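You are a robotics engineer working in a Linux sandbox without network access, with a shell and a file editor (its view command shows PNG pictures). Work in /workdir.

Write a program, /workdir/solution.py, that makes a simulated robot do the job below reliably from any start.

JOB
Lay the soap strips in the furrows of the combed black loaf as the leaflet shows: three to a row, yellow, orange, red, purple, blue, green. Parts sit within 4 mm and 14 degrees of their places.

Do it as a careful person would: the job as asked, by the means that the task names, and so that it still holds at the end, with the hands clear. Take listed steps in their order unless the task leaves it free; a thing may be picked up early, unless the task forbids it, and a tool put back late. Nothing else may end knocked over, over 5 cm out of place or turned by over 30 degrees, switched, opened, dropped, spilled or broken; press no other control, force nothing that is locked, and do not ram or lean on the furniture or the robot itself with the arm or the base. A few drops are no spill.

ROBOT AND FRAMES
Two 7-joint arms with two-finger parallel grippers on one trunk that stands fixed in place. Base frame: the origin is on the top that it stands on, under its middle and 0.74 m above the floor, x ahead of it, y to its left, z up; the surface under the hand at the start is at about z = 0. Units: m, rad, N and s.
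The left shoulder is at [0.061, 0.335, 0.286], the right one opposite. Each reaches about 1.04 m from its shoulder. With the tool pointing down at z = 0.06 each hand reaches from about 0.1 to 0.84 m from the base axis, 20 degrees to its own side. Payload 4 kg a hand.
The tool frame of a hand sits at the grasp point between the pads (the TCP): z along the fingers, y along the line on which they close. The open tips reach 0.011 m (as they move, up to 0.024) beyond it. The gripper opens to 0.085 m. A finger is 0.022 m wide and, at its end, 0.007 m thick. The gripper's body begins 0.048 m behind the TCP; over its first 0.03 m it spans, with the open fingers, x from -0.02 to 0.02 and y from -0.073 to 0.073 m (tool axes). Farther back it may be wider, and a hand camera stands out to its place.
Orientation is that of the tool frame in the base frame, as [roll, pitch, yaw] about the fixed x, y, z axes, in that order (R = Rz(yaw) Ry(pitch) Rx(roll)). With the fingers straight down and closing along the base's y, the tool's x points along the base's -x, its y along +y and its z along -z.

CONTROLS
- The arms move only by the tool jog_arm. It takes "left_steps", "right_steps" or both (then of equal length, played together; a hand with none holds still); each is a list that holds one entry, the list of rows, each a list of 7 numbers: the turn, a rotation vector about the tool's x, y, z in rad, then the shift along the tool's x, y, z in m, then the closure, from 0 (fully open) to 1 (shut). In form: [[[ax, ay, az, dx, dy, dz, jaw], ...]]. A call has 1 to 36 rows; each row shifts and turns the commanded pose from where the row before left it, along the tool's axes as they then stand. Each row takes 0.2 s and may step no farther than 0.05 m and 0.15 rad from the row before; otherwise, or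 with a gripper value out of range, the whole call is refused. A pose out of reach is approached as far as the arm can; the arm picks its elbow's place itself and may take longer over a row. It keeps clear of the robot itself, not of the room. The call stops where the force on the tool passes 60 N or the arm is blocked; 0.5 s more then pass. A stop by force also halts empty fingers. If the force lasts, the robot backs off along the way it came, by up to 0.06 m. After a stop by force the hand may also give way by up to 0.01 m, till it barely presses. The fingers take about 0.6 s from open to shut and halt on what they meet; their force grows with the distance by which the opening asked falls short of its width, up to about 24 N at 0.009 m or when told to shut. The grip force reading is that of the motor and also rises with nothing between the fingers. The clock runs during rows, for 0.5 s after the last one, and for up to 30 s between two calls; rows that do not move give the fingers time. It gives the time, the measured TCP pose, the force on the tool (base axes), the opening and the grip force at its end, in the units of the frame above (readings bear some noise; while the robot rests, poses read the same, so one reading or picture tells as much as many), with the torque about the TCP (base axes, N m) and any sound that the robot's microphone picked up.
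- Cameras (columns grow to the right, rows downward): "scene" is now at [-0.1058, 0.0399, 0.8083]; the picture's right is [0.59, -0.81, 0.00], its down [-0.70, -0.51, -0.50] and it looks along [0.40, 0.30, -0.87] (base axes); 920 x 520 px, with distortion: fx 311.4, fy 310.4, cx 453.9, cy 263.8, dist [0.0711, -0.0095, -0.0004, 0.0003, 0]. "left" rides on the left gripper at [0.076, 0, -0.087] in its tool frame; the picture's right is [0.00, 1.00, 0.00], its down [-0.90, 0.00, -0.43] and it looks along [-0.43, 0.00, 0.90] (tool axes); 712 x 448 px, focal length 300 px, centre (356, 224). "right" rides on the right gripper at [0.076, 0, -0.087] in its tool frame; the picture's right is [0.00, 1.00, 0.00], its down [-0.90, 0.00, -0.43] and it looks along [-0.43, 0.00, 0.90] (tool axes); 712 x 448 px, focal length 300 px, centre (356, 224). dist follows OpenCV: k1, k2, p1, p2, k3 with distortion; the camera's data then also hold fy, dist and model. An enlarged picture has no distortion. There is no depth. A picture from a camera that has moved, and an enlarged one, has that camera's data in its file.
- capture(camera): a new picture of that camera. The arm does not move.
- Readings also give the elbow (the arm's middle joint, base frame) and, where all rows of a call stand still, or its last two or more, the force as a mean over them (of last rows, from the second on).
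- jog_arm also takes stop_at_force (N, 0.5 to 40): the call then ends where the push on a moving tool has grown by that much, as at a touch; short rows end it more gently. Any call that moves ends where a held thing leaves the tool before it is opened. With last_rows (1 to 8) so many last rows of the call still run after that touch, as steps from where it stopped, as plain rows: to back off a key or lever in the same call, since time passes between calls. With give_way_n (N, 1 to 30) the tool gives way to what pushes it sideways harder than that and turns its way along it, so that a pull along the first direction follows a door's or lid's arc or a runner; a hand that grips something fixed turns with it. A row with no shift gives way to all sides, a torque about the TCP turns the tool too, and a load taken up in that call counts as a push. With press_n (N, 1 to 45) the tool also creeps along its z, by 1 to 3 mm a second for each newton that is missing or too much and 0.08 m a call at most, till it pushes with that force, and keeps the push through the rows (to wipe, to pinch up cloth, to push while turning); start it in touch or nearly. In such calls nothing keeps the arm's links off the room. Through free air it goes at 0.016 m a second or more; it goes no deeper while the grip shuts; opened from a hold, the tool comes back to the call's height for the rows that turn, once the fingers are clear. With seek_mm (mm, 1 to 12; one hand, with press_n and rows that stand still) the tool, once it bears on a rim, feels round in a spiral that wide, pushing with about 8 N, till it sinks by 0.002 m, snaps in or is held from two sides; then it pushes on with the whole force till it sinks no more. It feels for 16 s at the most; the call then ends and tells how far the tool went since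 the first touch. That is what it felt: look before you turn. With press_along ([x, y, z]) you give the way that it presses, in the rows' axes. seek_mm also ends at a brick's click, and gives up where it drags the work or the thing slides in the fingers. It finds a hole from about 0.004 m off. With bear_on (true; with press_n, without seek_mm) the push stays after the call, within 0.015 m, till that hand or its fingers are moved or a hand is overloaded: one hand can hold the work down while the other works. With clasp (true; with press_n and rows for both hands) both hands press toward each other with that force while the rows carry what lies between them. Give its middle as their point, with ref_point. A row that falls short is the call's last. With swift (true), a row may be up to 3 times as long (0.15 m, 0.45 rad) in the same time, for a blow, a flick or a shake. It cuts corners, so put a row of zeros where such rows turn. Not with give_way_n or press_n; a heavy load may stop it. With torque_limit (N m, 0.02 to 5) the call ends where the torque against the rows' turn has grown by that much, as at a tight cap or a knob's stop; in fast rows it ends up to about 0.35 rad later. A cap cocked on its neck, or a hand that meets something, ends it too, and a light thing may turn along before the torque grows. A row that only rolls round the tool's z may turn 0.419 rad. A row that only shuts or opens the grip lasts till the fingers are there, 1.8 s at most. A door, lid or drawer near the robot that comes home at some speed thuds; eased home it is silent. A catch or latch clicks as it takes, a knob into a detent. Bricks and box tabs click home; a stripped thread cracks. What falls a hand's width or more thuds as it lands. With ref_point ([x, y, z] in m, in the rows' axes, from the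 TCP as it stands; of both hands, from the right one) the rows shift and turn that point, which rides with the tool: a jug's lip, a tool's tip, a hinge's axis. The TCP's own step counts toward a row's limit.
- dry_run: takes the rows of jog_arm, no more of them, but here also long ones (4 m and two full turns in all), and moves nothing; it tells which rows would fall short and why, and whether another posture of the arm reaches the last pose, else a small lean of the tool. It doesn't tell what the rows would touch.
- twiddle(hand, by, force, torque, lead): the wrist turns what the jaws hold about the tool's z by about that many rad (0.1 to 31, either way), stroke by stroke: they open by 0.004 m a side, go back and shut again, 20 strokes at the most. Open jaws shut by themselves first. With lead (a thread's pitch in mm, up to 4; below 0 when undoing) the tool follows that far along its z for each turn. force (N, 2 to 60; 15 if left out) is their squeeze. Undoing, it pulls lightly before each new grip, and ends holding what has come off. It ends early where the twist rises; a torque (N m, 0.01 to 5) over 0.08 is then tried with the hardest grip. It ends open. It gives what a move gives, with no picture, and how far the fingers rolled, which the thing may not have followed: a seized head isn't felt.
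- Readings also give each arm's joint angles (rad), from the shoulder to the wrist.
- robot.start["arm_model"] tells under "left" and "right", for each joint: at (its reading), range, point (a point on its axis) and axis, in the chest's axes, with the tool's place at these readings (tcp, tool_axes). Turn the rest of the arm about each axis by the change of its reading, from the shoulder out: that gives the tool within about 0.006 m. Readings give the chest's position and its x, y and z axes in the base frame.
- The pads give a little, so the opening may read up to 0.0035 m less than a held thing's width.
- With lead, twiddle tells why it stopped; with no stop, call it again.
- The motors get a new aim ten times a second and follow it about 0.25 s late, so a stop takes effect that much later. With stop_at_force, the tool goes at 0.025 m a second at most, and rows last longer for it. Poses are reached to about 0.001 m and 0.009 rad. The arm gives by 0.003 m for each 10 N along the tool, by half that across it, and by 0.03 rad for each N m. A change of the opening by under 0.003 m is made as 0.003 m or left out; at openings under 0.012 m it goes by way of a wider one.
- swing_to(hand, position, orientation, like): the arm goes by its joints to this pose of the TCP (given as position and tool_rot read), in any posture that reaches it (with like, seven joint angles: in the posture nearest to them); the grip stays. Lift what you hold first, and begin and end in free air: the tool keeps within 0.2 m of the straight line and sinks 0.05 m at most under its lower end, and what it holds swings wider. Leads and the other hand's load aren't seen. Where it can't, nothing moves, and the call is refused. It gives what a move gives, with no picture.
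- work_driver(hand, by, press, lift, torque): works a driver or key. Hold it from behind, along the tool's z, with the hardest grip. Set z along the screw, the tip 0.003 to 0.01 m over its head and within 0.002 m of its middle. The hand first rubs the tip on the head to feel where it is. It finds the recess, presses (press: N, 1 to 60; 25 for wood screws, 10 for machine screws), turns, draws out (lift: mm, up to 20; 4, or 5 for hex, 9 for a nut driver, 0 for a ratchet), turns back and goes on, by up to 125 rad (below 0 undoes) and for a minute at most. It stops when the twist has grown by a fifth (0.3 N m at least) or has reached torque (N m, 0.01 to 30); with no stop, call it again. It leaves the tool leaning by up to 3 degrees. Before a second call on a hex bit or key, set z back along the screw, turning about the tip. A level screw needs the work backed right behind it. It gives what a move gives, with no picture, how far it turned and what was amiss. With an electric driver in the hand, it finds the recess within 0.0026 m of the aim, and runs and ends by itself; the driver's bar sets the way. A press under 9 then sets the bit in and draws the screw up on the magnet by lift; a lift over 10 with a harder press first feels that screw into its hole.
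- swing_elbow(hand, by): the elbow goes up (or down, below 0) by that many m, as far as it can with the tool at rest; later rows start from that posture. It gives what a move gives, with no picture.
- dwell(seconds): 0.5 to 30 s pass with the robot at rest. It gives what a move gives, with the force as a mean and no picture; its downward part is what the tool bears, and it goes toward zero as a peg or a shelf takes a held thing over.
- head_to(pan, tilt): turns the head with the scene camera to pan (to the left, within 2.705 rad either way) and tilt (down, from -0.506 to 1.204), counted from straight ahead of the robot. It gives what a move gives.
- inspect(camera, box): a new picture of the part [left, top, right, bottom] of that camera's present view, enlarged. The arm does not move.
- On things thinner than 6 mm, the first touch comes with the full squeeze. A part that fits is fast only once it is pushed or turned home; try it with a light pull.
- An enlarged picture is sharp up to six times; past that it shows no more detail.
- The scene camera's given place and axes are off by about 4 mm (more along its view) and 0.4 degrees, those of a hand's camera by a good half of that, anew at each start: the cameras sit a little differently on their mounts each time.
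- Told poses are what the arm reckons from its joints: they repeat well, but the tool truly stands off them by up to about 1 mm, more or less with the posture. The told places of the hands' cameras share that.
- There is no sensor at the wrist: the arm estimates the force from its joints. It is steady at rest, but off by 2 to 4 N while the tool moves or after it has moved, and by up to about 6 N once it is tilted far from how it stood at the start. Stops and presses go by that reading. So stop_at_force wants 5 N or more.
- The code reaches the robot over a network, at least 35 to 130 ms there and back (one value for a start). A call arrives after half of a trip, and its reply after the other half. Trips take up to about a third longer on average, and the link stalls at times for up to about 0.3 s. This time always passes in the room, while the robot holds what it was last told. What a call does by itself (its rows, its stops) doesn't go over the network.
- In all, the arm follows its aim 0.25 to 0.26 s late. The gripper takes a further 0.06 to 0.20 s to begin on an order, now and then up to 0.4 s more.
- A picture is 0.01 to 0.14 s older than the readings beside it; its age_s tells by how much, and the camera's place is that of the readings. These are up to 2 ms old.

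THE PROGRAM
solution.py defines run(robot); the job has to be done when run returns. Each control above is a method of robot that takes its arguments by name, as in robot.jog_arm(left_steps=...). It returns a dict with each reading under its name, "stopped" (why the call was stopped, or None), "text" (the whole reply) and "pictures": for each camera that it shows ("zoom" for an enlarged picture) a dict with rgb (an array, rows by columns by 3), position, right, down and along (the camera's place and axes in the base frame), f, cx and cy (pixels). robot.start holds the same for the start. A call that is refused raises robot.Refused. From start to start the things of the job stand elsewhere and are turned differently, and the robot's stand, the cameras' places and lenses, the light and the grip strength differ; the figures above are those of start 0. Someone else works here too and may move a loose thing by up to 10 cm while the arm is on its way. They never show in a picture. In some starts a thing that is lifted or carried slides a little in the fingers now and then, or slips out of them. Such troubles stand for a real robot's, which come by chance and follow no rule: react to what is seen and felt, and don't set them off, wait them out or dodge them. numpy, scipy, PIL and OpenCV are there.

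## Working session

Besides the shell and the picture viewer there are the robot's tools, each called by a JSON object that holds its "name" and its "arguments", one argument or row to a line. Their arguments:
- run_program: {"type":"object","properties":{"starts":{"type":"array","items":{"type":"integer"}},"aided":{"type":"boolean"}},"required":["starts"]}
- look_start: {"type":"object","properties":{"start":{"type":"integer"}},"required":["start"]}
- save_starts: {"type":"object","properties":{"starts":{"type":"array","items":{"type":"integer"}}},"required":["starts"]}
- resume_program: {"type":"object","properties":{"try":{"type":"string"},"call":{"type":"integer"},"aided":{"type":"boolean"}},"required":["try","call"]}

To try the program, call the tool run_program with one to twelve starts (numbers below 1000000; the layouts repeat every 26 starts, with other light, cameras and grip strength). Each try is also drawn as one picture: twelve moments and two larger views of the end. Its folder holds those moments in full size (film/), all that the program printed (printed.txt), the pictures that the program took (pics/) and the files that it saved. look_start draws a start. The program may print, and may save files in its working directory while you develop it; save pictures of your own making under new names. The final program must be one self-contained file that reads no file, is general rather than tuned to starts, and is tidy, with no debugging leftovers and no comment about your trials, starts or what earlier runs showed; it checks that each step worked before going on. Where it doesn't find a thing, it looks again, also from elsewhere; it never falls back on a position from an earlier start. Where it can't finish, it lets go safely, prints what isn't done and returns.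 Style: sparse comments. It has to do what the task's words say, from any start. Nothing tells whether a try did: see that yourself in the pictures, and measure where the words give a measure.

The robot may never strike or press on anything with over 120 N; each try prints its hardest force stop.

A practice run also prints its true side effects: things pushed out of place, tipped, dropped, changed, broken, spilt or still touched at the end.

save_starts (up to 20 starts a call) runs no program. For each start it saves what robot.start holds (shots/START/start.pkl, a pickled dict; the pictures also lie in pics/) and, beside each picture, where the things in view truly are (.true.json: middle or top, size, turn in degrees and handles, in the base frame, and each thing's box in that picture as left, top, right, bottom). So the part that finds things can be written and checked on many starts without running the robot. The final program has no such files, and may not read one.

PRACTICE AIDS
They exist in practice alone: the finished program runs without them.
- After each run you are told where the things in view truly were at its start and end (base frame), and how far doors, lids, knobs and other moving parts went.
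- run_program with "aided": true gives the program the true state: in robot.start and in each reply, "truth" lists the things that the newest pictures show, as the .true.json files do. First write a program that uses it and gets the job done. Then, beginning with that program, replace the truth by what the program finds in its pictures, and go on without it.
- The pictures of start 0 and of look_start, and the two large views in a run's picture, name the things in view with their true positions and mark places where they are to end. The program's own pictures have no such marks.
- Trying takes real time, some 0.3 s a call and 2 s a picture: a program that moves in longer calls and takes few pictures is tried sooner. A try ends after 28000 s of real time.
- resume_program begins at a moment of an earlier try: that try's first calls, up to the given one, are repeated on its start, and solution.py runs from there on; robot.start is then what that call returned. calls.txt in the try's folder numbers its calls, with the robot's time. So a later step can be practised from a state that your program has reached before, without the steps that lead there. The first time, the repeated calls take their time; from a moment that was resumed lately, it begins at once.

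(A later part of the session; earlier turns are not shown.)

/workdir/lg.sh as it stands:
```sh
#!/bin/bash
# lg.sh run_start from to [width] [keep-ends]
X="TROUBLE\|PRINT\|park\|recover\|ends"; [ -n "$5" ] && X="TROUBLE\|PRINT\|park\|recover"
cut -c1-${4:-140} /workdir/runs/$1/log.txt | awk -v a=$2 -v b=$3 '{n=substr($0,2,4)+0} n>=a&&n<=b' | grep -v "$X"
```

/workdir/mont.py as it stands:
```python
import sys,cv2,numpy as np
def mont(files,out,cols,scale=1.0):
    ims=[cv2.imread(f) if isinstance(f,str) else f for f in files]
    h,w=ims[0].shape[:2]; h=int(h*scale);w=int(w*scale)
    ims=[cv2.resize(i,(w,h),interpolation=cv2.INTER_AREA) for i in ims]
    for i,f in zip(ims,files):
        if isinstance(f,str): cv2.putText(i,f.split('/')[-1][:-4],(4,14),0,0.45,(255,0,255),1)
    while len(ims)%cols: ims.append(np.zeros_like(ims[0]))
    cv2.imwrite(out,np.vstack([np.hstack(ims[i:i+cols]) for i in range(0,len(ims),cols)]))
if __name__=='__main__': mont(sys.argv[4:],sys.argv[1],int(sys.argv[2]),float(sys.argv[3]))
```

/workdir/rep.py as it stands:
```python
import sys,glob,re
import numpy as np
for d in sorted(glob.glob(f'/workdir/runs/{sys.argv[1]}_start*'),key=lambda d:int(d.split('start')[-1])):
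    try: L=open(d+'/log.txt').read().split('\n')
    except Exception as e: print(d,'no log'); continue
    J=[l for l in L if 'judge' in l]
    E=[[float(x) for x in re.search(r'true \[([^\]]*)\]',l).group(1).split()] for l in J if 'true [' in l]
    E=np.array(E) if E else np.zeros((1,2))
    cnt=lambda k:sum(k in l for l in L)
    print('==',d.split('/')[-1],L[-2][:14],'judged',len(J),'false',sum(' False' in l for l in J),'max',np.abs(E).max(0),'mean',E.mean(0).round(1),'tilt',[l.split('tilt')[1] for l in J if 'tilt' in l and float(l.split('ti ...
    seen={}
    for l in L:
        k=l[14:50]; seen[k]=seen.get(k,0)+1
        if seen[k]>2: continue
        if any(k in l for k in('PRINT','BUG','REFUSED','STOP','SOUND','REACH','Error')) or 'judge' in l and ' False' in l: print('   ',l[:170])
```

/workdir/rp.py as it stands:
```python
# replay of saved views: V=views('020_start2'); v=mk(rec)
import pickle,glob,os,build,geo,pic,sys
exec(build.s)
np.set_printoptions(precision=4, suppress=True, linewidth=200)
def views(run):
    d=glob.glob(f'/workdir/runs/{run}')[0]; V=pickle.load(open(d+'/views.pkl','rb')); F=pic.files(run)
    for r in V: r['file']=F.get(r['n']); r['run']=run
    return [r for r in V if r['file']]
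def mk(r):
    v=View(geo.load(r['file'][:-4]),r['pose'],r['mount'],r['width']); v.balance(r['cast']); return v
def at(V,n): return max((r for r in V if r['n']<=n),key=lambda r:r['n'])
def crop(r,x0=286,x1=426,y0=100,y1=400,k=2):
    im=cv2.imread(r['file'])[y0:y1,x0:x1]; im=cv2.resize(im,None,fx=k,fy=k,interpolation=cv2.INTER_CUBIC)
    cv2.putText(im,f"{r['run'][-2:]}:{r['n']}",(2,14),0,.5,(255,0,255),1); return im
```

{"name": "run_program", "arguments": {
  "starts": [39,101,102,103,104,105,106,107,108,109,110,111],
  "aided": true
}}

```text
start 39: the program ran to its end; ended at 977 s after 733 calls; force stops 0; side effects: none; picture: runs/034_start39/film.png
truly, at the start (base frame, m): yellow soap strip middle [0.241, 0.257, 0.007], turned 15.0 degrees; yellow soap strip middle [0.34, 0.591, 0.007], turned 3.0 degrees; yellow soap strip middle [0.348, 0.519, 0.007], turned -168.0 degrees; orange soap strip middle [0.256, 0.507, 0.007], turned -67.0 degrees; orange soap strip middle [0.353, -0.052, 0.007], turned 8.0 degrees; orange soap strip middle [0.484, 0.066, 0.007], turned -9.0 degrees; red soap strip middle [0.249, 0.194, 0.007], turned 2.0 degrees; red soap strip middle [0.196, 0.127, 0.007], turned -16.0 degrees; purple soap strip middle [0.459, 0.574, 0.007], turned 18.0 degrees; purple soap strip middle [0.087, 0.176, 0.007], turned 180.0 degrees; blue soap strip middle [0.251, 0.401, 0.007], turned 14.0 degrees; blue soap strip middle [0.12, -0.035, 0.007], turned -124.0 degrees; blue soap strip middle [0.491, 0.012, 0.007], turned -8.0 degrees; green soap strip middle [0.34, 0.043, 0.007], turned 157.0 degrees; green soap strip middle [0.157, 0.266, 0.007], turned 103.0 degrees; green soap strip middle [0.236, 0.355, 0.007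], turned -7.0 degrees
truly, at the end (base frame, m): yellow soap strip middle [0.426, 0.281, 0.099], turned 90.0 degrees; yellow soap strip middle [0.426, 0.184, 0.099], turned -91.0 degrees; yellow soap strip middle [0.426, 0.379, 0.099], turned 90.0 degrees; orange soap strip middle [0.411, 0.183, 0.099], turned -90.0 degrees; orange soap strip middle [0.411, 0.281, 0.099], turned 90.0 degrees; orange soap strip middle [0.411, 0.38, 0.099], turned 90.0 degrees; red soap strip middle [0.396, 0.282, 0.099], turned 90.0 degrees; red soap strip middle [0.396, 0.378, 0.099], turned -90.0 degrees; red soap strip middle [0.397, 0.183, 0.099], turned 90.0 degrees; purple soap strip middle [0.382, 0.282, 0.099], turned -90.0 degrees; purple soap strip middle [0.382, 0.185, 0.099], turned -90.0 degrees; purple soap strip middle [0.381, 0.379, 0.099], turned 90.0 degrees; blue soap strip middle [0.367, 0.378, 0.099], turned 90.0 degrees; blue soap strip middle [0.366, 0.283, 0.099], turned -90.0 degrees; blue soap strip middle [0.366, 0.182, 0.099], turned 90.0 degrees; green soap strip middle [0.352, 0.184, 0.099], turned -90.0 degrees

start 101: the program ran to its end; ended at 874 s after 596 calls; force stops 0; side effects: none; picture: runs/034_start101/film.png
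truly, at the start (base frame, m): yellow soap strip middle [0.262, 0.453, 0.007], turned -180.0 degrees; yellow soap strip middle [0.092, 0.521, 0.007], turned -98.0 degrees; yellow soap strip middle [0.302, 0.756, 0.007], turned 44.0 degrees; orange soap strip middle [0.257, 0.638, 0.007], turned 5.0 degrees; orange soap strip middle [0.167, 0.328, 0.007], turned 0.0 degrees; orange soap strip middle [0.269, 0.256, 0.007], turned 76.0 degrees; red soap strip middle [0.467, 0.25, 0.007], turned -166.0 degrees; red soap strip middle [0.268, 0.554, 0.007], turned -19.0 degrees; red soap strip middle [0.235, 0.381, 0.007], turned 16.0 degrees; purple soap strip middle [0.537, 0.767, 0.007], turned 171.0 degrees; purple soap strip middle [0.489, 0.667, 0.007], turned -102.0 degrees; purple soap strip middle [0.148, 0.266, 0.007], turned 179.0 degrees; blue soap strip middle [0.123, 0.723, 0.007], turned -125.0 degrees; blue soap strip middle [0.145, 0.418, 0.007], turned -77.0 degrees; blue soap strip middle [0.465, 0.192, 0.007], turned 3.0 degrees; green soap strip middle [0.359, 0.227, 0.007], turned -136.0 degrees
truly, at the end (base frame, m): yellow soap strip middle [0.426, 0.579, 0.099], turned 90.0 degrees; yellow soap strip middle [0.426, 0.481, 0.099], turned 90.0 degrees; yellow soap strip middle [0.426, 0.383, 0.099], turned -90.0 degrees; orange soap strip middle [0.411, 0.384, 0.099], turned -90.0 degrees; orange soap strip middle [0.411, 0.579, 0.099], turned 90.0 degrees; orange soap strip middle [0.411, 0.481, 0.099], turned 90.0 degrees; red soap strip middle [0.396, 0.384, 0.099], turned -90.0 degrees; red soap strip middle [0.396, 0.482, 0.099], turned -90.0 degrees; red soap strip middle [0.397, 0.579, 0.099], turned 90.0 degrees; purple soap strip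 middle [0.382, 0.482, 0.099], turned 90.0 degrees; purple soap strip middle [0.381, 0.383, 0.099], turned -90.0 degrees; purple soap strip middle [0.382, 0.578, 0.099], turned 90.0 degrees; blue soap strip middle [0.367, 0.383, 0.099], turned 90.0 degrees; blue soap strip middle [0.367, 0.579, 0.099], turned -90.0 degrees; blue soap strip middle [0.367, 0.481, 0.099], turned -90.0 degrees; green soap strip middle [0.352, 0.48, 0.099], turned -90.0 degrees

start 102: the program ran to its end; ended at 818 s after 590 calls; force stops 0; side effects: none; picture: runs/034_start102/film.png
truly, at the start (base frame, m): yellow soap strip middle [0.236, 0.152, 0.007], turned -156.0 degrees; yellow soap strip middle [0.21, 0.567, 0.007], turned 159.0 degrees; yellow soap strip middle [0.377, 0.493, 0.007], turned -2.0 degrees; orange soap strip middle [0.18, 0.309, 0.007], turned 178.0 degrees; orange soap strip middle [0.083, 0.121, 0.007], turned -111.0 degrees; orange soap strip middle [0.374, 0.044, 0.007], turned 11.0 degrees; red soap strip middle [0.218, 0.035, 0.007], turned 1.0 degrees; red soap strip middle [0.256, 0.351, 0.007], turned -11.0 degrees; red soap strip middle [0.153, -0.094, 0.007], turned -146.0 degrees; purple soap strip middle [0.306, 0.564, 0.007], turned -98.0 degrees; purple soap strip middle [0.394, 0.584, 0.007], turned 171.0 degrees; purple soap strip middle [0.208, 0.242, 0.007], turned 11.0 degrees; blue soap strip middle [0.244, 0.394, 0.007], turned 4.0 degrees; blue soap strip middle [0.235, 0.079, 0.007], turned 9.0 degrees; blue soap strip middle [0.489, 0.027, 0.007], turned 12.0 degrees; green soap strip middle [0.184, -0.018, 0.007], turned -8.0 degrees
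truly, at the end (base frame, m): yellow soap strip middle [0.426, 0.38, 0.099], turned -90.0 degrees; yellow soap strip middle [0.426, 0.183, 0.099], turned 91.0 degrees; yellow soap strip middle [0.426, 0.281, 0.099], turned -89.0 degrees; orange soap strip middle [0.411, 0.379, 0.099], turned -90.0 degrees; orange soap strip middle [0.412, 0.282, 0.099], turned 90.0 degrees; orange soap strip middle [0.412, 0.184, 0.099], turned 90.0 degrees; red soap strip middle [0.397, 0.282, 0.099], turned 90.0 degrees; red soap strip middle [0.397, 0.379, 0.099], turned -90.0 degrees; red soap strip middle [0.397, 0.184, 0.099], turned -90.0 degrees; purple soap strip middle [0.381, 0.184, 0.099], turned -90.0 degrees; purple soap strip middle [0.382, 0.28, 0.099], turned 90.0 degrees; purple soap strip middle [0.381, 0.378, 0.099], turned -90.0 degrees; blue soap strip middle [0.367, 0.378, 0.099], turned 91.0 degrees; blue soap strip middle [0.367, 0.183, 0.099], turned 90.0 degrees; blue soap strip middle [0.367, 0.281, 0.099], turned 90.0 degrees; green soap strip middle [0.352, 0.185, 0.099], turned -90.0 degrees

start 103: the program ran to its end; ended at 860 s after 673 calls; force stops 0; side effects: none; picture: runs/034_start103/film.png
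truly, at the start (base frame, m): yellow soap strip middle [0.246, 0.112, 0.007], turned -6.0 degrees; yellow soap strip middle [0.245, 0.424, 0.007], turned 156.0 degrees; yellow soap strip middle [0.423, 0.378, 0.007], turned -2.0 degrees; orange soap strip middle [0.247, 0.289, 0.007], turned 7.0 degrees; orange soap strip middle [0.283, -0.001, 0.007], turned -127.0 degrees; orange soap strip middle [0.403, -0.144, 0.007], turned 19.0 degrees; red soap strip middle [0.448, -0.089, 0.007], turned 8.0 degrees; red soap strip middle [0.129, 0.179, 0.007], turned 111.0 degrees; red soap strip middle [0.137, 0.034, 0.007], turned 23.0 degrees; purple soap strip middle [0.373, 0.412, 0.007], turned -1.0 degrees; purple soap strip middle [0.412, 0.447, 0.007], turned -5.0 degrees; purple soap strip middle [0.253, 0.072, 0.007], turned -1.0 degrees; blue soap strip middle [0.251, 0.209, 0.007], turned -21.0 degrees; blue soap strip middle [0.204, -0.067, 0.007], turned -108.0 degrees; blue soap strip middle [0.417, -0.191, 0.007], turned -176.0 degrees; green soap strip middle [0.104, -0.073, 0.007], turned -119.0 degrees
truly, at the end (base frame, m): yellow soap strip middle [0.426, 0.033, 0.099], turned -90.0 degrees; yellow soap strip middle [0.426, 0.132, 0.099], turned -90.0 degrees; yellow soap strip middle [0.426, 0.229, 0.099], turned 90.0 degrees; orange soap strip middle [0.411, 0.131, 0.099], turned 90.0 degrees; orange soap strip middle [0.411, 0.229, 0.099], turned -90.0 degrees; orange soap strip middle [0.411, 0.034, 0.099], turned 90.0 degrees; red soap strip middle [0.396, 0.227, 0.099], turned -90.0 degrees; red soap strip middle [0.396, 0.033, 0.099], turned 91.0 degrees; red soap strip middle [0.396, 0.131, 0.099], turned 90.0 degrees; purple soap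 strip middle [0.382, 0.132, 0.099], turned -90.0 degrees; purple soap strip middle [0.381, 0.228, 0.099], turned -89.0 degrees; purple soap strip middle [0.381, 0.033, 0.099], turned 90.0 degrees; blue soap strip middle [0.367, 0.229, 0.099], turned 90.0 degrees; blue soap strip middle [0.366, 0.034, 0.099], turned -90.0 degrees; blue soap strip middle [0.366, 0.132, 0.099], turned -90.0 degrees; green soap strip middle [0.352, 0.131, 0.099], turned -90.0 degrees

start 104: the program ran to its end; ended at 871 s after 632 calls; force stops 0; side effects: none; picture: runs/034_start104/film.png
truly, at the start (base frame, m): yellow soap strip middle [0.269, 0.418, 0.007], turned -41.0 degrees; yellow soap strip middle [0.281, 0.745, 0.007], turned 127.0 degrees; yellow soap strip middle [0.118, 0.621, 0.007], turned -65.0 degrees; orange soap strip middle [0.391, 0.706, 0.007], turned -23.0 degrees; orange soap strip middle [0.244, 0.329, 0.007], turned 19.0 degrees; orange soap strip middle [0.153, 0.162, 0.007], turned 151.0 degrees; red soap strip middle [0.239, 0.245, 0.007], turned 19.0 degrees; red soap strip middle [0.23, 0.536, 0.007], turned 4.0 degrees; red soap strip middle [0.49, 0.425, 0.007], turned -67.0 degrees; purple soap strip middle [0.054, 0.66, 0.007], turned -81.0 degrees; purple soap strip middle [0.443, 0.789, 0.007], turned 0.0 degrees; purple soap strip middle [0.124, 0.494, 0.007], turned 114.0 degrees; blue soap strip middle [0.265, 0.581, 0.007], turned 0.0 degrees; blue soap strip middle [0.166, 0.263, 0.007], turned -85.0 degrees; blue soap strip middle [0.38, 0.231, 0.007], turned 105.0 degrees; green soap strip middle [0.281, 0.148, 0.007], turned 7.0 degrees
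truly, at the end (base frame, m): yellow soap strip middle [0.426, 0.579, 0.099], turned -90.0 degrees; yellow soap strip middle [0.426, 0.383, 0.099], turned 90.0 degrees; yellow soap strip middle [0.426, 0.482, 0.099], turned -90.0 degrees; orange soap strip middle [0.411, 0.579, 0.099], turned -90.0 degrees; orange soap strip middle [0.411, 0.48, 0.099], turned 90.0 degrees; orange soap strip middle [0.411, 0.384, 0.099], turned 90.0 degrees; red soap strip middle [0.397, 0.482, 0.099], turned 90.0 degrees; red soap strip middle [0.396, 0.383, 0.099], turned -90.0 degrees; red soap strip middle [0.396, 0.579, 0.099], turned -91.0 degrees; purple soap strip middle [0.382, 0.48, 0.099], turned -90.0 degrees; purple soap strip middle [0.382, 0.383, 0.099], turned -90.0 degrees; purple soap strip middle [0.382, 0.578, 0.099], turned 90.0 degrees; blue soap strip middle [0.367, 0.383, 0.099], turned -90.0 degrees; blue soap strip middle [0.366, 0.578, 0.099], turned -90.0 degrees; blue soap strip middle [0.367, 0.481, 0.099], turned 90.0 degrees; green soap strip middle [0.351, 0.48, 0.099], turned 90.0 degrees

start 105: the program ran to its end; ended at 784 s after 604 calls; force stops 0; side effects: none; picture: runs/034_start105/film.png
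truly, at the start (base frame, m): yellow soap strip middle [0.247, 0.063, 0.007], turned 4.0 degrees; yellow soap strip middle [0.165, 0.355, 0.007], turned 175.0 degrees; yellow soap strip middle [0.31, 0.358, 0.007], turned 69.0 degrees; orange soap strip middle [0.134, -0.043, 0.007], turned -82.0 degrees; orange soap strip middle [0.245, -0.072, 0.007], turned -8.0 degrees; orange soap strip middle [0.38, -0.15, 0.007], turned -5.0 degrees; red soap strip middle [0.144, -0.173, 0.007], turned 29.0 degrees; red soap strip middle [0.157, 0.091, 0.007], turned -86.0 degrees; red soap strip middle [0.242, -0.016, 0.007], turned 2.0 degrees; purple soap strip middle [0.261, 0.28, 0.007], turned -85.0 degrees; purple soap strip middle [0.441, 0.319, 0.007], turned 158.0 degrees; purple soap strip middle [0.236, 0.026, 0.007], turned 0.0 degrees; blue soap strip middle [0.261, 0.181, 0.007], turned -12.0 degrees; blue soap strip middle [0.254, -0.152, 0.007], turned -7.0 degrees; blue soap strip middle [0.462, -0.207, 0.007], turned 149.0 degrees; green soap strip middle [0.205, -0.24, 0.007], turned -18.0 degrees
truly, at the end (base frame, m): yellow soap strip middle [0.426, 0.18, 0.099], turned 90.0 degrees; yellow soap strip middle [0.426, 0.081, 0.099], turned 90.0 degrees; yellow soap strip middle [0.426, -0.016, 0.099], turned 91.0 degrees; orange soap strip middle [0.411, -0.017, 0.099], turned -90.0 degrees; orange soap strip middle [0.411, 0.177, 0.099], turned -90.0 degrees; orange soap strip middle [0.411, 0.081, 0.099], turned 90.0 degrees; red soap strip middle [0.396, 0.181, 0.099], turned 90.0 degrees; red soap strip middle [0.397, -0.017, 0.099], turned -90.0 degrees; red soap strip middle [0.397, 0.081, 0.099], turned -90.0 degrees; purple soap strip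 middle [0.382, 0.083, 0.099], turned -90.0 degrees; purple soap strip middle [0.382, 0.18, 0.099], turned 90.0 degrees; purple soap strip middle [0.382, -0.015, 0.099], turned 90.0 degrees; blue soap strip middle [0.366, 0.18, 0.099], turned 90.0 degrees; blue soap strip middle [0.367, -0.015, 0.099], turned 90.0 degrees; blue soap strip middle [0.367, 0.082, 0.099], turned 90.0 degrees; green soap strip middle [0.352, -0.016, 0.099], turned 90.0 degrees

start 106: the program ran to its end; ended at 806 s after 670 calls; force stops 0; side effects: none; picture: runs/034_start106/film.png
truly, at the start (base frame, m): yellow soap strip middle [0.238, 0.054, 0.007], turned 8.0 degrees; yellow soap strip middle [0.192, 0.386, 0.007], turned -157.0 degrees; yellow soap strip middle [0.38, 0.31, 0.007], turned -12.0 degrees; orange soap strip middle [0.264, 0.249, 0.007], turned 161.0 degrees; orange soap strip middle [0.124, 0.069, 0.007], turned -119.0 degrees; orange soap strip middle [0.387, -0.151, 0.007], turned 6.0 degrees; red soap strip middle [0.302, -0.225, 0.007], turned 104.0 degrees; red soap strip middle [0.258, 0.182, 0.007], turned 5.0 degrees; red soap strip middle [0.441, -0.256, 0.007], turned -173.0 degrees; purple soap strip middle [0.076, 0.237, 0.007], turned -155.0 degrees; purple soap strip middle [0.504, 0.344, 0.007], turned 4.0 degrees; purple soap strip middle [0.123, -0.045, 0.007], turned 108.0 degrees; blue soap strip middle [0.216, -0.076, 0.007], turned 12.0 degrees; blue soap strip middle [0.116, -0.18, 0.007], turned -103.0 degrees; blue soap strip middle [0.449, -0.2, 0.007], turned 20.0 degrees; green soap strip middle [0.206, -0.214, 0.007], turned -159.0 degrees
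truly, at the end (base frame, m): yellow soap strip middle [0.426, -0.016, 0.099], turned 90.0 degrees; yellow soap strip middle [0.426, 0.081, 0.099], turned 90.0 degrees; yellow soap strip middle [0.426, 0.18, 0.099], turned -89.0 degrees; orange soap strip middle [0.411, -0.017, 0.099], turned 90.0 degrees; orange soap strip middle [0.411, 0.082, 0.099], turned -90.0 degrees; orange soap strip middle [0.411, 0.179, 0.099], turned 90.0 degrees; red soap strip middle [0.397, -0.016, 0.099], turned 90.0 degrees; red soap strip middle [0.396, 0.08, 0.099], turned -90.0 degrees; red soap strip middle [0.397, 0.178, 0.099], turned 90.0 degrees; purple soap strip middle [0.382, 0.179, 0.099], turned -90.0 degrees; purple soap strip middle [0.382, -0.016, 0.099], turned -90.0 degrees; purple soap strip middle [0.381, 0.081, 0.099], turned 90.0 degrees; blue soap strip middle [0.367, 0.08, 0.099], turned -90.0 degrees; blue soap strip middle [0.367, 0.179, 0.099], turned -89.0 degrees; blue soap strip middle [0.367, -0.018, 0.099], turned 89.0 degrees; green soap strip middle [0.352, 0.178, 0.099], turned -90.0 degrees

start 107: the program ran to its end; ended at 809 s after 583 calls; force stops 0; side effects: none; picture: runs/034_start107/film.png
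truly, at the start (base frame, m): yellow soap strip middle [0.256, 0.248, 0.007], turned 1.0 degrees; yellow soap strip middle [0.396, 0.542, 0.007], turned -160.0 degrees; orange soap strip middle [0.256, 0.432, 0.007], turned -11.0 degrees; orange soap strip middle [0.136, 0.159, 0.007], turned 117.0 degrees; orange soap strip middle [0.338, 0.002, 0.007], turned -170.0 degrees; red soap strip middle [0.138, 0.039, 0.007], turned -162.0 degrees; red soap strip middle [0.26, 0.371, 0.007], turned -21.0 degrees; red soap strip middle [0.259, 0.116, 0.007], turned 18.0 degrees; purple soap strip middle [0.507, 0.398, 0.007], turned -90.0 degrees; purple soap strip middle [0.235, 0.193, 0.007], turned -15.0 degrees; blue soap strip middle [0.137, 0.303, 0.007], turned -104.0 degrees; blue soap strip middle [0.18, -0.054, 0.007], turned 113.0 degrees; blue soap strip middle [0.474, -0.011, 0.007], turned 91.0 degrees; green soap strip middle [0.326, 0.06, 0.007], turned 163.0 degrees; green soap strip middle [0.276, 0.51, 0.007], turned 18.0 degrees; green soap strip middle [0.247, 0.303, 0.007], turned 0.0 degrees
truly, at the end (base frame, m): yellow soap strip middle [0.426, 0.379, 0.099], turned 90.0 degrees; yellow soap strip middle [0.426, 0.281, 0.099], turned 90.0 degrees; yellow soap strip middle [0.425, 0.183, 0.099], turned 90.0 degrees; orange soap strip middle [0.411, 0.28, 0.099], turned -90.0 degrees; orange soap strip middle [0.411, 0.379, 0.099], turned -90.0 degrees; orange soap strip middle [0.411, 0.183, 0.099], turned -90.0 degrees; red soap strip middle [0.396, 0.28, 0.099], turned -89.0 degrees; red soap strip middle [0.396, 0.38, 0.099], turned 91.0 degrees; red soap strip middle [0.396, 0.182, 0.099], turned 90.0 degrees; purple soap strip middle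 [0.381, 0.38, 0.099], turned -90.0 degrees; purple soap strip middle [0.382, 0.283, 0.099], turned -90.0 degrees; purple soap strip middle [0.382, 0.185, 0.099], turned 90.0 degrees; blue soap strip middle [0.367, 0.381, 0.099], turned -90.0 degrees; blue soap strip middle [0.367, 0.28, 0.099], turned -90.0 degrees; blue soap strip middle [0.367, 0.185, 0.099], turned 90.0 degrees; green soap strip middle [0.351, 0.379, 0.099], turned -90.0 degrees

start 108: the program ran to its end; ended at 928 s after 678 calls; force stops 0; side effects: none; picture: runs/034_start108/film.png
truly, at the start (base frame, m): yellow soap strip middle [0.298, 0.005, 0.007], turned -113.0 degrees; yellow soap strip middle [0.202, 0.559, 0.007], turned -3.0 degrees; yellow soap strip middle [0.123, 0.6, 0.007], turned -170.0 degrees; orange soap strip middle [0.174, 0.437, 0.007], turned -14.0 degrees; orange soap strip middle [0.262, 0.145, 0.007], turned -4.0 degrees; orange soap strip middle [0.152, 0.268, 0.007], turned -84.0 degrees; red soap strip middle [0.374, -0.012, 0.007], turned 73.0 degrees; red soap strip middle [0.231, 0.352, 0.007], turned 8.0 degrees; red soap strip middle [0.231, 0.202, 0.007], turned 168.0 degrees; purple soap strip middle [0.326, 0.549, 0.007], turned -150.0 degrees; purple soap strip middle [0.257, 0.254, 0.007], turned -166.0 degrees; blue soap strip middle [0.235, 0.392, 0.007], turned 1.0 degrees; blue soap strip middle [0.217, 0.091, 0.007], turned -19.0 degrees; blue soap strip middle [0.466, 0.035, 0.007], turned 70.0 degrees; green soap strip middle [0.174, -0.005, 0.007], turned 74.0 degrees; green soap strip middle [0.249, 0.477, 0.007], turned 1.0 degrees
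truly, at the end (base frame, m): yellow soap strip middle [0.426, 0.183, 0.099], turned -90.0 degrees; yellow soap strip middle [0.426, 0.282, 0.099], turned -91.0 degrees; yellow soap strip middle [0.426, 0.378, 0.099], turned -90.0 degrees; orange soap strip middle [0.411, 0.183, 0.099], turned 90.0 degrees; orange soap strip middle [0.411, 0.281, 0.099], turned 90.0 degrees; orange soap strip middle [0.411, 0.378, 0.099], turned -90.0 degrees; red soap strip middle [0.397, 0.182, 0.099], turned 90.0 degrees; red soap strip middle [0.397, 0.38, 0.099], turned 90.0 degrees; red soap strip middle [0.397, 0.282, 0.099], turned -90.0 degrees; purple soap strip middle [0.382, 0.282, 0.099], turned 90.0 degrees; purple soap strip middle [0.381, 0.183, 0.099], turned 90.0 degrees; purple soap strip middle [0.381, 0.379, 0.099], turned -90.0 degrees; blue soap strip middle [0.366, 0.38, 0.099], turned 90.0 degrees; blue soap strip middle [0.366, 0.184, 0.099], turned 90.0 degrees; blue soap strip middle [0.367, 0.28, 0.099], turned 90.0 degrees; green soap strip middle [0.352, 0.184, 0.099], turned 90.0 degrees

start 109: the program ran to its end; ended at 1304 s after 923 calls; force stops 0; side effects: none; picture: runs/034_start109/film.png
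truly, at the start (base frame, m): yellow soap strip middle [0.375, 0.016, 0.007], turned -94.0 degrees; yellow soap strip middle [0.266, 0.484, 0.007], turned 174.0 degrees; yellow soap strip middle [0.497, 0.532, 0.007], turned -1.0 degrees; orange soap strip middle [0.265, 0.434, 0.007], turned 5.0 degrees; orange soap strip middle [0.255, 0.073, 0.007], turned -18.0 degrees; orange soap strip middle [0.236, -0.087, 0.007], turned 0.0 degrees; red soap strip middle [0.464, 0.044, 0.007], turned 30.0 degrees; red soap strip middle [0.265, 0.185, 0.007], turned -18.0 degrees; purple soap strip middle [0.22, 0.328, 0.007], turned 2.0 degrees; purple soap strip middle [0.369, 0.533, 0.007], turned -127.0 degrees; purple soap strip middle [0.094, 0.207, 0.007], turned 70.0 degrees; blue soap strip middle [0.255, 0.378, 0.007], turned 1.0 degrees; blue soap strip middle [0.251, -0.004, 0.007], turned -157.0 degrees; blue soap strip middle [0.044, 0.121, 0.007], turned 99.0 degrees; green soap strip middle [0.57, -0.032, 0.007], turned -176.0 degrees; green soap strip middle [0.225, 0.252, 0.007], turned 160.0 degrees
truly, at the end (base frame, m): yellow soap strip middle [0.426, 0.281, 0.099], turned -90.0 degrees; yellow soap strip middle [0.426, 0.379, 0.099], turned 90.0 degrees; yellow soap strip middle [0.426, 0.182, 0.099], turned -90.0 degrees; orange soap strip middle [0.411, 0.38, 0.099], turned -90.0 degrees; orange soap strip middle [0.411, 0.281, 0.099], turned 90.0 degrees; orange soap strip middle [0.411, 0.182, 0.099], turned 90.0 degrees; red soap strip middle [0.397, 0.182, 0.099], turned 90.0 degrees; red soap strip middle [0.396, 0.28, 0.099], turned 90.0 degrees; red soap strip middle [0.397, 0.379, 0.099], turned 90.0 degrees; purple soap strip middle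 [0.382, 0.281, 0.099], turned 90.0 degrees; purple soap strip middle [0.381, 0.183, 0.099], turned 90.0 degrees; purple soap strip middle [0.382, 0.381, 0.099], turned 90.0 degrees; blue soap strip middle [0.367, 0.378, 0.099], turned 90.0 degrees; blue soap strip middle [0.366, 0.184, 0.099], turned -90.0 degrees; blue soap strip middle [0.367, 0.28, 0.099], turned -90.0 degrees; green soap strip middle [0.352, 0.184, 0.099], turned -90.0 degrees
not done: CAP

start 110: the program ran to its end; ended at 766 s after 554 calls; force stops 0; side effects: none; picture: runs/034_start110/film.png
truly, at the start (base frame, m): yellow soap strip middle [0.253, 0.028, 0.007], turned -2.0 degrees; yellow soap strip middle [0.103, 0.207, 0.007], turned -84.0 degrees; yellow soap strip middle [0.369, 0.328, 0.007], turned 136.0 degrees; orange soap strip middle [0.264, 0.189, 0.007], turned -15.0 degrees; orange soap strip middle [0.268, -0.077, 0.007], turned 24.0 degrees; orange soap strip middle [0.375, -0.163, 0.007], turned 171.0 degrees; red soap strip middle [0.125, -0.082, 0.007], turned 24.0 degrees; red soap strip middle [0.254, 0.089, 0.007], turned 15.0 degrees; red soap strip middle [0.501, 0.005, 0.007], turned -86.0 degrees; purple soap strip middle [0.262, 0.336, 0.007], turned 46.0 degrees; purple soap strip middle [0.473, 0.359, 0.007], turned -151.0 degrees; purple soap strip middle [0.253, -0.013, 0.007], turned 9.0 degrees; blue soap strip middle [0.261, 0.234, 0.007], turned -4.0 degrees; blue soap strip middle [0.321, -0.246, 0.007], turned 22.0 degrees; blue soap strip middle [0.531, -0.238, 0.007], turned 121.0 degrees; green soap strip middle [0.179, -0.168, 0.007], turned 144.0 degrees
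truly, at the end (base frame, m): yellow soap strip middle [0.426, -0.016, 0.099], turned 90.0 degrees; yellow soap strip middle [0.426, 0.178, 0.099], turned -90.0 degrees; yellow soap strip middle [0.426, 0.08, 0.099], turned 90.0 degrees; orange soap strip middle [0.411, 0.081, 0.099], turned -89.0 degrees; orange soap strip middle [0.411, -0.017, 0.099], turned -90.0 degrees; orange soap strip middle [0.412, 0.177, 0.099], turned -90.0 degrees; red soap strip middle [0.397, -0.017, 0.099], turned 90.0 degrees; red soap strip middle [0.396, 0.083, 0.099], turned 90.0 degrees; red soap strip middle [0.397, 0.178, 0.099], turned -90.0 degrees; purple soap strip middle [0.382, -0.017, 0.099], turned 90.0 degrees; purple soap strip middle [0.381, 0.18, 0.099], turned 90.0 degrees; purple soap strip middle [0.382, 0.079, 0.099], turned -90.0 degrees; blue soap strip middle [0.367, 0.178, 0.099], turned 90.0 degrees; blue soap strip middle [0.367, -0.018, 0.099], turned 90.0 degrees; blue soap strip middle [0.367, 0.082, 0.099], turned 90.0 degrees; green soap strip middle [0.352, 0.18, 0.099], turned -90.0 degrees

start 111: the program ran to its end; ended at 725 s after 538 calls; force stops 0; side effects: none; picture: runs/034_start111/film.png
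truly, at the start (base frame, m): yellow soap strip middle [0.26, 0.553, 0.007], turned -170.0 degrees; yellow soap strip middle [0.273, 0.769, 0.007], turned 3.0 degrees; yellow soap strip middle [0.407, 0.7, 0.007], turned -3.0 degrees; orange soap strip middle [0.249, 0.599, 0.007], turned 3.0 degrees; orange soap strip middle [0.254, 0.33, 0.007], turned 0.0 degrees; orange soap strip middle [0.382, 0.27, 0.007], turned 4.0 degrees; red soap strip middle [0.212, 0.128, 0.007], turned -57.0 degrees; red soap strip middle [0.079, 0.696, 0.007], turned -83.0 degrees; red soap strip middle [0.219, 0.366, 0.007], turned -1.0 degrees; purple soap strip middle [0.29, 0.718, 0.007], turned 4.0 degrees; purple soap strip middle [0.453, 0.755, 0.007], turned 0.0 degrees; purple soap strip middle [0.106, 0.499, 0.007], turned -54.0 degrees; blue soap strip middle [0.141, 0.594, 0.007], turned -137.0 degrees; blue soap strip middle [0.195, 0.236, 0.007], turned -111.0 degrees; blue soap strip middle [0.476, 0.209, 0.007], turned -143.0 degrees; green soap strip middle [0.315, 0.217, 0.007], turned 10.0 degrees
truly, at the end (base frame, m): yellow soap strip middle [0.426, 0.481, 0.099], turned 89.0 degrees; yellow soap strip middle [0.426, 0.384, 0.099], turned -90.0 degrees; yellow soap strip middle [0.427, 0.579, 0.099], turned 90.0 degrees; orange soap strip middle [0.411, 0.384, 0.099], turned -90.0 degrees; orange soap strip middle [0.412, 0.481, 0.099], turned 90.0 degrees; orange soap strip middle [0.411, 0.578, 0.099], turned 90.0 degrees; red soap strip middle [0.396, 0.481, 0.099], turned 90.0 degrees; red soap strip middle [0.397, 0.384, 0.099], turned 90.0 degrees; red soap strip middle [0.397, 0.578, 0.099], turned 90.0 degrees; purple soap strip middle [0.381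, 0.481, 0.099], turned -90.0 degrees; purple soap strip middle [0.381, 0.384, 0.099], turned -90.0 degrees; purple soap strip middle [0.382, 0.579, 0.099], turned 90.0 degrees; blue soap strip middle [0.367, 0.48, 0.099], turned 90.0 degrees; blue soap strip middle [0.367, 0.578, 0.099], turned -90.0 degrees; blue soap strip middle [0.367, 0.384, 0.099], turned -90.0 degrees; green soap strip middle [0.352, 0.482, 0.099], turned 90.0 degrees
```

```bash
cd /workdir && python rep.py 034 | cut -c1-260 | grep -v "STOP"
```

```text
== 034_start39 [ 733  977.0]  judged 18 false 0 max [0.8 1.7] mean [-0.2 -0.2] tilt [] {'pick': 41, 'set_down': 18, 'look_at': 3, 'turn_over': 1, 'tidy_loaf': 1, 'calibrate': 1}
    [ 357  439.9] PRINT left arm stopped in row 4 (left hand): the held thing left the tool; the commanded pose is now the measured one
    [ 446  554.9] PRINT left arm stopped in row 5 (left hand): the held thing left the tool; the commanded pose is now the measured one
== 034_start101 [ 596  874.3]  judged 18 false 0 max [1.2 1.9] mean [0.6 0.5] tilt [] {'pick': 31, 'set_down': 10, 'drag': 4, 'look_at': 2, 'turn_over': 1, 'tidy_loaf': 1, 'calibrate': 1, 'forget': 1}
    [  58  130.7] PRINT left arm stopped in row 5 (left hand): the held thing left the tool; the commanded pose is now the measured one
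    [  68  140.8] PRINT the fingers found no yellow strip between them
    [ 393  613.4]    SOUND heard: thud
    [ 393  613.4] PRINT left arm stopped in row 6 (left hand): the held thing left the tool; the commanded pose is now the measured one
== 034_start102 [ 590  817.7]  judged 18 false 0 max [1.8 1.8] mean [0.9 0.1] tilt [] {'pick': 33, 'set_down': 9, 'drag': 3, 'look_at': 1, 'turn_over': 1, 'tidy_loaf': 1, 'calibrate': 1, 'forget': 2}
    [  98  143.8] PRINT left arm stopped in row 3 (left hand): the force on the tool changed by as much as was asked; the commanded pose now lies on the row's line, as far al
    [ 372  519.8] PRINT left arm stopped in row 4 (left hand): the held thing left the tool; the commanded pose is now the measured one
    [ 560  780.7]    SOUND heard: thud
    [ 560  780.7] PRINT left arm stopped in row 18 (left hand): the held thing left the tool; the commanded pose is now the measured one
== 034_start103 [ 673  860.4]  judged 18 false 0 max [0.7 2.4] mean [ 0.  -0.2] tilt [] {'pick': 35, 'set_down': 12, 'drag': 4, 'look_at': 2, 'turn_over': 2, 'tidy_loaf': 1, 'calibrate': 2, 'forget': 1}
    [  66  109.2] PRINT left arm stopped in row 5 (left hand): the held thing left the tool; the commanded pose is now the measured one
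    [ 421  566.7]    SOUND heard: thud
    [ 421  566.7] PRINT left arm stopped in row 9 (left hand): the held thing left the tool; the commanded pose is now the measured one
    [ 525  687.1] PRINT the fingers found no green strip between them
== 034_start104 [ 632  871.4]  judged 18 false 0 max [1.4 1.3] mean [0.4 0.1] tilt [] {'pick': 32, 'set_down': 12, 'drag': 2, 'look_at': 1, 'turn_over': 1, 'tidy_loaf': 1, 'calibrate': 1, 'forget': 1}
    [ 133  198.6] PRINT the fingers found no orange strip between them
    [ 295  433.8] PRINT left arm stopped in row 6 (left hand): the held thing left the tool; the commanded pose is now the measured one
== 034_start105 [ 604  784.0]  judged 18 false 0 max [1.3 2. ] mean [0.4 0.6] tilt [] {'pick': 32, 'set_down': 12, 'drag': 1, 'look_at': 1, 'tidy_loaf': 1, 'calibrate': 2, 'swing': 1, 'forget': 1}
    [ 141  207.3] PRINT the fingers found no orange strip between them
== 034_start106 [ 670  805.5]  judged 18 false 0 max [1.6 1.4] mean [0.4 0.3] tilt [] {'pick': 35, 'set_down': 14, 'drag': 2, 'look_at': 1, 'turn_over': 1, 'tidy_loaf': 1, 'calibrate': 2}
    [ 402  500.6] PRINT right arm stopped in row 5 (right hand): the held thing left the tool; the commanded pose is now the measured one
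    [ 452  560.6] PRINT left arm stopped in row 5 (left hand): the held thing left the tool; the commanded pose is now the measured one
    [ 641  776.6] PRINT left arm stopped in row 5 (left hand): the held thing left the tool; the commanded pose is now the measured one
== 034_start107 [ 583  808.6]  judged 18 false 0 max [2.  2.3] mean [-0.1 -0.6] tilt [] {'pick': 30, 'set_down': 11, 'drag': 3, 'look_at': 2, 'tidy_loaf': 1, 'calibrate': 1, 'forget': 2}
== 034_start108 [ 678  928.1]  judged 18 false 0 max [1.2 1.7] mean [ 0.3 -0.1] tilt [] {'pick': 37, 'set_down': 14, 'drag': 2, 'look_at': 1, 'tidy_loaf': 2, 'calibrate': 1, 'forget': 8}
    [ 104  175.9] PRINT left arm stopped in row 4 (left hand): the held thing left the tool; the commanded pose is now the measured one
    [ 155  246.9] PRINT left arm stopped in row 5 (left hand): the held thing left the tool; the commanded pose is now the measured one
    [ 318  477.4]    SOUND heard: thud
    [ 318  477.4] PRINT left arm stopped in row 5 (left hand): the held thing left the tool; the commanded pose is now the measured one
    [ 625  869.3]    SOUND heard: thud
    [ 625  869.3] PRINT left arm stopped in row 12 (left hand): the held thing left the tool; the commanded pose is now the measured one
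== 034_start109 [ 924 1303.9]  judged 17 false 0 max [1.4 2.5] mean [ 0.4 -0.2] tilt [] {'pick': 52, 'set_down': 23, 'look_at': 1, 'turn_over': 7, 'calibrate': 1, 'forget': 1}
    [  50   61.1] PRINT the fingers found no yellow strip between them
    [ 101  126.6] PRINT left arm stopped in row 5 (left hand): the held thing left the tool; the commanded pose is now the measured one
    [ 402  565.3] PRINT left arm stopped in row 5 (left hand): the held thing left the tool; the commanded pose is now the measured one
    [ 516  699.8] PRINT left arm stopped in row 4 (left hand): the held thing left the tool; the commanded pose is now the measured one
    [ 613  836.9] PRINT right arm stopped in row 5 (right hand): the held thing left the tool; the commanded pose is now the measured one
    [ 652  892.6] PRINT left arm stopped in row 3 (left hand): the held thing left the tool; the commanded pose is now the measured one
    [ 677  931.7]    SOUND heard: thud
    [ 677  931.7] PRINT right arm stopped in row 11 (right hand): the held thing left the tool; the commanded pose is now the measured one
    [ 849 1212.7] PRINT left arm stopped in row 6 (left hand): the held thing left the tool; the commanded pose is now the measured one
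    [ 924 1303.9] PRINT not done: CAP
== 034_start110 [ 554  766.1]  judged 18 false 0 max [1.8 2.4] mean [-0.3 -0. ] tilt [] {'pick': 28, 'set_down': 6, 'drag': 2, 'look_at': 1, 'turn_over': 1, 'tidy_loaf': 1, 'calibrate': 2}
    [ 145  227.3] PRINT right arm stopped in row 5 (right hand): the held thing left the tool; the commanded pose is now the measured one
    [ 232  340.1] PRINT right arm stopped in row 7 (right hand): the held thing left the tool; the commanded pose is now the measured one
== 034_start111 [ 538  724.8]  judged 18 false 0 max [1.8 1.1] mean [0.3 0.2] tilt [] {'pick': 30, 'set_down': 9, 'drag': 3, 'look_at': 4, 'tidy_loaf': 1, 'calibrate': 1, 'forget': 1}
```

```bash
cd /workdir && ./lg.sh 034_start109 670 925 135 | grep -v "lay <\|STOP"; echo; grep -B4 -A3 "swing" runs/034_start105/log.txt | cut -c1-260; grep "forget\|survey\|known" runs/034_start108/log.txt | cut -c1-150
```

```text
[ 672  922.2] set_down right
[ 677  931.7]    SOUND heard: thud
[ 680  934.7] pick blue(0.299,0.027,54)
[ 686  947.6]   POSTURE  False False 0.3 true [ 0.8 -0.7] z 0.007 yaw -126.0 tilt 180
[ 690  953.6]   -> <left direct=False gap=18 w=0.0128 at=-0.030 p=0 r=0> held [ 0.03 -0.  ] q [ 1.056  0.447  0.122  1.965 -0.075  0.73
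[ 690  953.6] turn_over <left direct=False gap=18 w=0.0128 at=-0.030 p=0 r=0>
[ 698  970.4] set_down right
[ 707  985.7] pick blue(0.299,0.040,90)
[ 713  999.1]   POSTURE ROLLED False True -0.1 true [ 0.7 -1.4] z 0.006 yaw 90.0 tilt 90
[ 718 1006.4]   -> <left direct=False gap=20 w=0.0144 at=-0.030 p=0 r=0> held [ 0.03 -0.  ] q [ 1.061  0.457  0.194  1.951 -0.133  0.74
[ 718 1006.4] turn_over <left direct=False gap=20 w=0.0144 at=-0.030 p=0 r=0>
[ 727 1024.5] set_down right
[ 736 1040.7] pick blue(0.299,0.039,90)
[ 749 1063.7] pick blue(0.290,0.039,92)
[ 753 1065.7]   POSTURE ROLLED False True 0.2 true [-0.3 -1.7] z 0.006 yaw 91.0 tilt 90
[ 757 1072.0]   -> <left direct=False gap=27 w=0.0144 at=-0.030 p=0 r=0> held [ 0.03 -0.  ] q [ 0.941  0.452 -0.005  1.955  0.003  0.73
[ 757 1072.0] turn_over <left direct=False gap=27 w=0.0144 at=-0.030 p=0 r=0>
[ 768 1090.6] set_down right
[ 777 1106.0] pick blue(0.299,0.039,90)
[ 787 1125.9]   -> <left direct=True gap=20 w=0.0128 at=-0.030 p=0 r=0> held [0.0303 0.    ] q [ 0.785  0.466 -0.183  1.948  0.115  0.7
[ 799 1136.1]   POSTURE  True False 0.4 true [-0.1 -1. ] z 0.099 yaw -90.0 tilt 0
[ 799 1136.1]   judge (4, 1) True true [-0.1 -1.2] z 0.099 yaw -90.0 tilt 0
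[ 799 1136.1] pick blue(0.262,0.375,0)
[ 811 1161.0]   -> <right direct=False gap=9 w=0.0132 at=0.022 p=0 r=10> held [0.022 0.   ] q [ 1.164  1.051 -0.199  0.766  0.127  1.16
[ 811 1161.0] set_down right
[ 818 1170.6] pick blue(0.449,0.012,0)
[ 824 1183.3]   POSTURE  True False 0.1 true [ 0.6 -1. ] z 0.007 yaw 0.0 tilt 0
[ 830 1190.7]   -> <left direct=True gap=16 w=0.0128 at=-0.030 p=0 r=0> held [0.0307 0.    ] q [ 0.473  0.642 -0.396  1.662  0.297  0.9
[ 839 1200.4]   POSTURE  True False -0.1 true [ 0.6 -0.4] z 0.099 yaw 90.0 tilt 0
[ 839 1200.4]   judge (4, 2) True true [ 0.6 -1. ] z 0.099 yaw 90.0 tilt 0
[ 839 1200.4] pick green(0.570,-0.031,4)
[ 847 1210.9]   -> <left direct=True gap=30 w=0.0128 at=-0.030 p=0 r=0> held [0.0306 0.    ] q [ 0.539  0.866 -0.225  1.148  0.187  1.1
[ 852 1215.8] pick green(0.427,-0.022,27)
[ 856 1217.9]   POSTURE  True False 0.1 true [ 0.1 -0.4] z 0.007 yaw -153.0 tilt 0
[ 861 1224.3]   -> <left direct=True gap=13 w=0.0128 at=-0.012 p=0 r=0> held [0.0113 0.    ] q [ 0.726  0.651 -0.091  1.574  0.07   0.9
[ 872 1233.7]   POSTURE  True False 0.4 true [ 0.1 -0.8] z 0.099 yaw -90.0 tilt 0
[ 872 1233.7]   judge (5, 0) True true [0.1 0.6] z 0.099 yaw -90.0 tilt 0
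[ 872 1233.7] pick green(0.079,0.548,144)
[ 879 1243.7]   -> <left direct=False gap=30 w=0.0132 at=-0.030 p=0 r=10> held [ 0.03 -0.  ] q [-0.59   0.314  0.819  2.351 -0.223  0.7
[ 879 1243.7] set_down left
[ 886 1252.0] pick green(0.330,0.551,90)
[ 895 1260.7]   -> <left direct=True gap=13 w=0.0128 at=-0.022 p=0 r=0> held [0.0227 0.    ] q [-0.267  0.37   0.473  2.154 -0.264  0.6
[ 904 1268.6]   POSTURE  True False 0.8 
[ 904 1268.6]   judge (5, 1) True 
[ 904 1268.6] pick green(0.229,0.253,160)
[ 914 1288.3]   -> <right direct=False gap=24 w=0.0128 at=-0.030 p=0 r=0> held [ 0.03 -0.  ] q [ 1.182  0.869 -0.12   1.129  0.103  1.1
[ 914 1288.3] set_down right
[ 921 1297.3] pick green(0.389,0.011,150)
[ 924 1303.9] END {'dry_run': 139, 'jog_arm': 578, 'capture': 169, 'inspect': 28, 'dwell': 10} cpu 60

[  68   90.6] pick yellow(0.164,0.355,175)
[  75  100.8]   -> <right direct=False gap=24 w=0.0133 at=-0.030 p=0 r=-5> held [-0.03  0.  ] q [ 1.609  1.063  0.717  0.845 -0.656  1.321 -1.166]
[  75  100.8] set_down right
[  75  100.8] park right
[  76  109.5] swing right ndarray ndarray
[  84  129.4] pick yellow(0.388,-0.219,150)
[  92  136.4]     ends [-0.2 -0.6]
[  93  138.0]   -> <right direct=True gap=19 w=0.0128 at=0.030 p=0 r=0> held [0.0296 0.    ] q [ 0.038  0.382 -0.447  2.15   0.264  0.66  -1.183]
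--
[ 595  770.8]   POSTURE  True False 0.5 
[ 595  770.8]   judge (5, 2) True 
[ 595  770.8] tidy_loaf
[ 601  776.5] park right
[ 604  784.0] END {'dry_run': 87, 'jog_arm': 357, 'capture': 140, 'inspect': 18, 'swing_to': 1, 'dwell': 1} cpu 61
[  97  164.6] forget green(0.248,0.478,2)
[  97  164.6] forget purple(0.174,0.515,10)
[ 110  180.8] forget purple(0.177,0.516,10)
[ 110  180.8] forget green(0.251,0.476,1)
[ 125  210.9] forget red(0.229,0.352,8)
[ 125  210.9] forget red(0.232,0.203,169)
[ 125  210.9] forget blue(0.217,0.092,161)
[ 125  210.9] forget red(0.375,-0.011,73)
```

```bash
cd /workdir && ./lg.sh 034_start108 90 135 150; cat > t16.py <<'E'
from rp import *
import mont
V=views('034_start108')
mont.mont([at(V,n)['file'] for n in (97,110,125)],'t.png',3,0.9)
E
python t16.py
```

```text
[  93  154.1]   POSTURE  True False 0.8 true [0.8 0.8] z 0.099 yaw -91.0 tilt 0
[  93  154.1]   judge (0, 1) True true [0.8 0.4] z 0.099 yaw -91.0 tilt 0
[  93  154.1] pick yellow(0.122,0.601,10)
[  97  164.6] forget green(0.248,0.478,2)
[  97  164.6] forget purple(0.174,0.515,10)
[ 104  175.9]    STOP stopped in row 4 (left hand): the held thing left the tool; the commanded pose is now the measured one
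[ 107  179.0] pick yellow(0.096,0.595,17)
[ 110  180.8] forget purple(0.177,0.516,10)
[ 110  180.8] forget green(0.251,0.476,1)
[ 117  190.2]   -> <left direct=False gap=16 w=0.0129 at=-0.050 p=48 r=0> held [-0.0142  0.    ] q [-2.107  0.852  0.759  2.238 -0.927  1.384  0.234]
[ 117  190.2] set_down left
[ 125  210.9] forget red(0.229,0.352,8)
[ 125  210.9] forget red(0.232,0.203,169)
[ 125  210.9] forget blue(0.217,0.092,161)
[ 125  210.9] forget red(0.375,-0.011,73)
[ 125  210.9] pick yellow(0.299,0.010,30)
[ 129  214.2]   POSTURE  True False -0.0 true [-0.8 -1.4] z 0.007 yaw -150.0 tilt 0
[ 135  221.8]   -> <left direct=True gap=20 w=0.0129 at=0.030 p=0 r=0> held [ 0.0313 -0.0011] q [ 0.159  0.761 -1.093  1.902  0.808  1.007  0.997]
[ 135  221.8] lay <left direct=True gap=20 w=0.0129 at=0.030 p=0 r=0> (0, 2)
```

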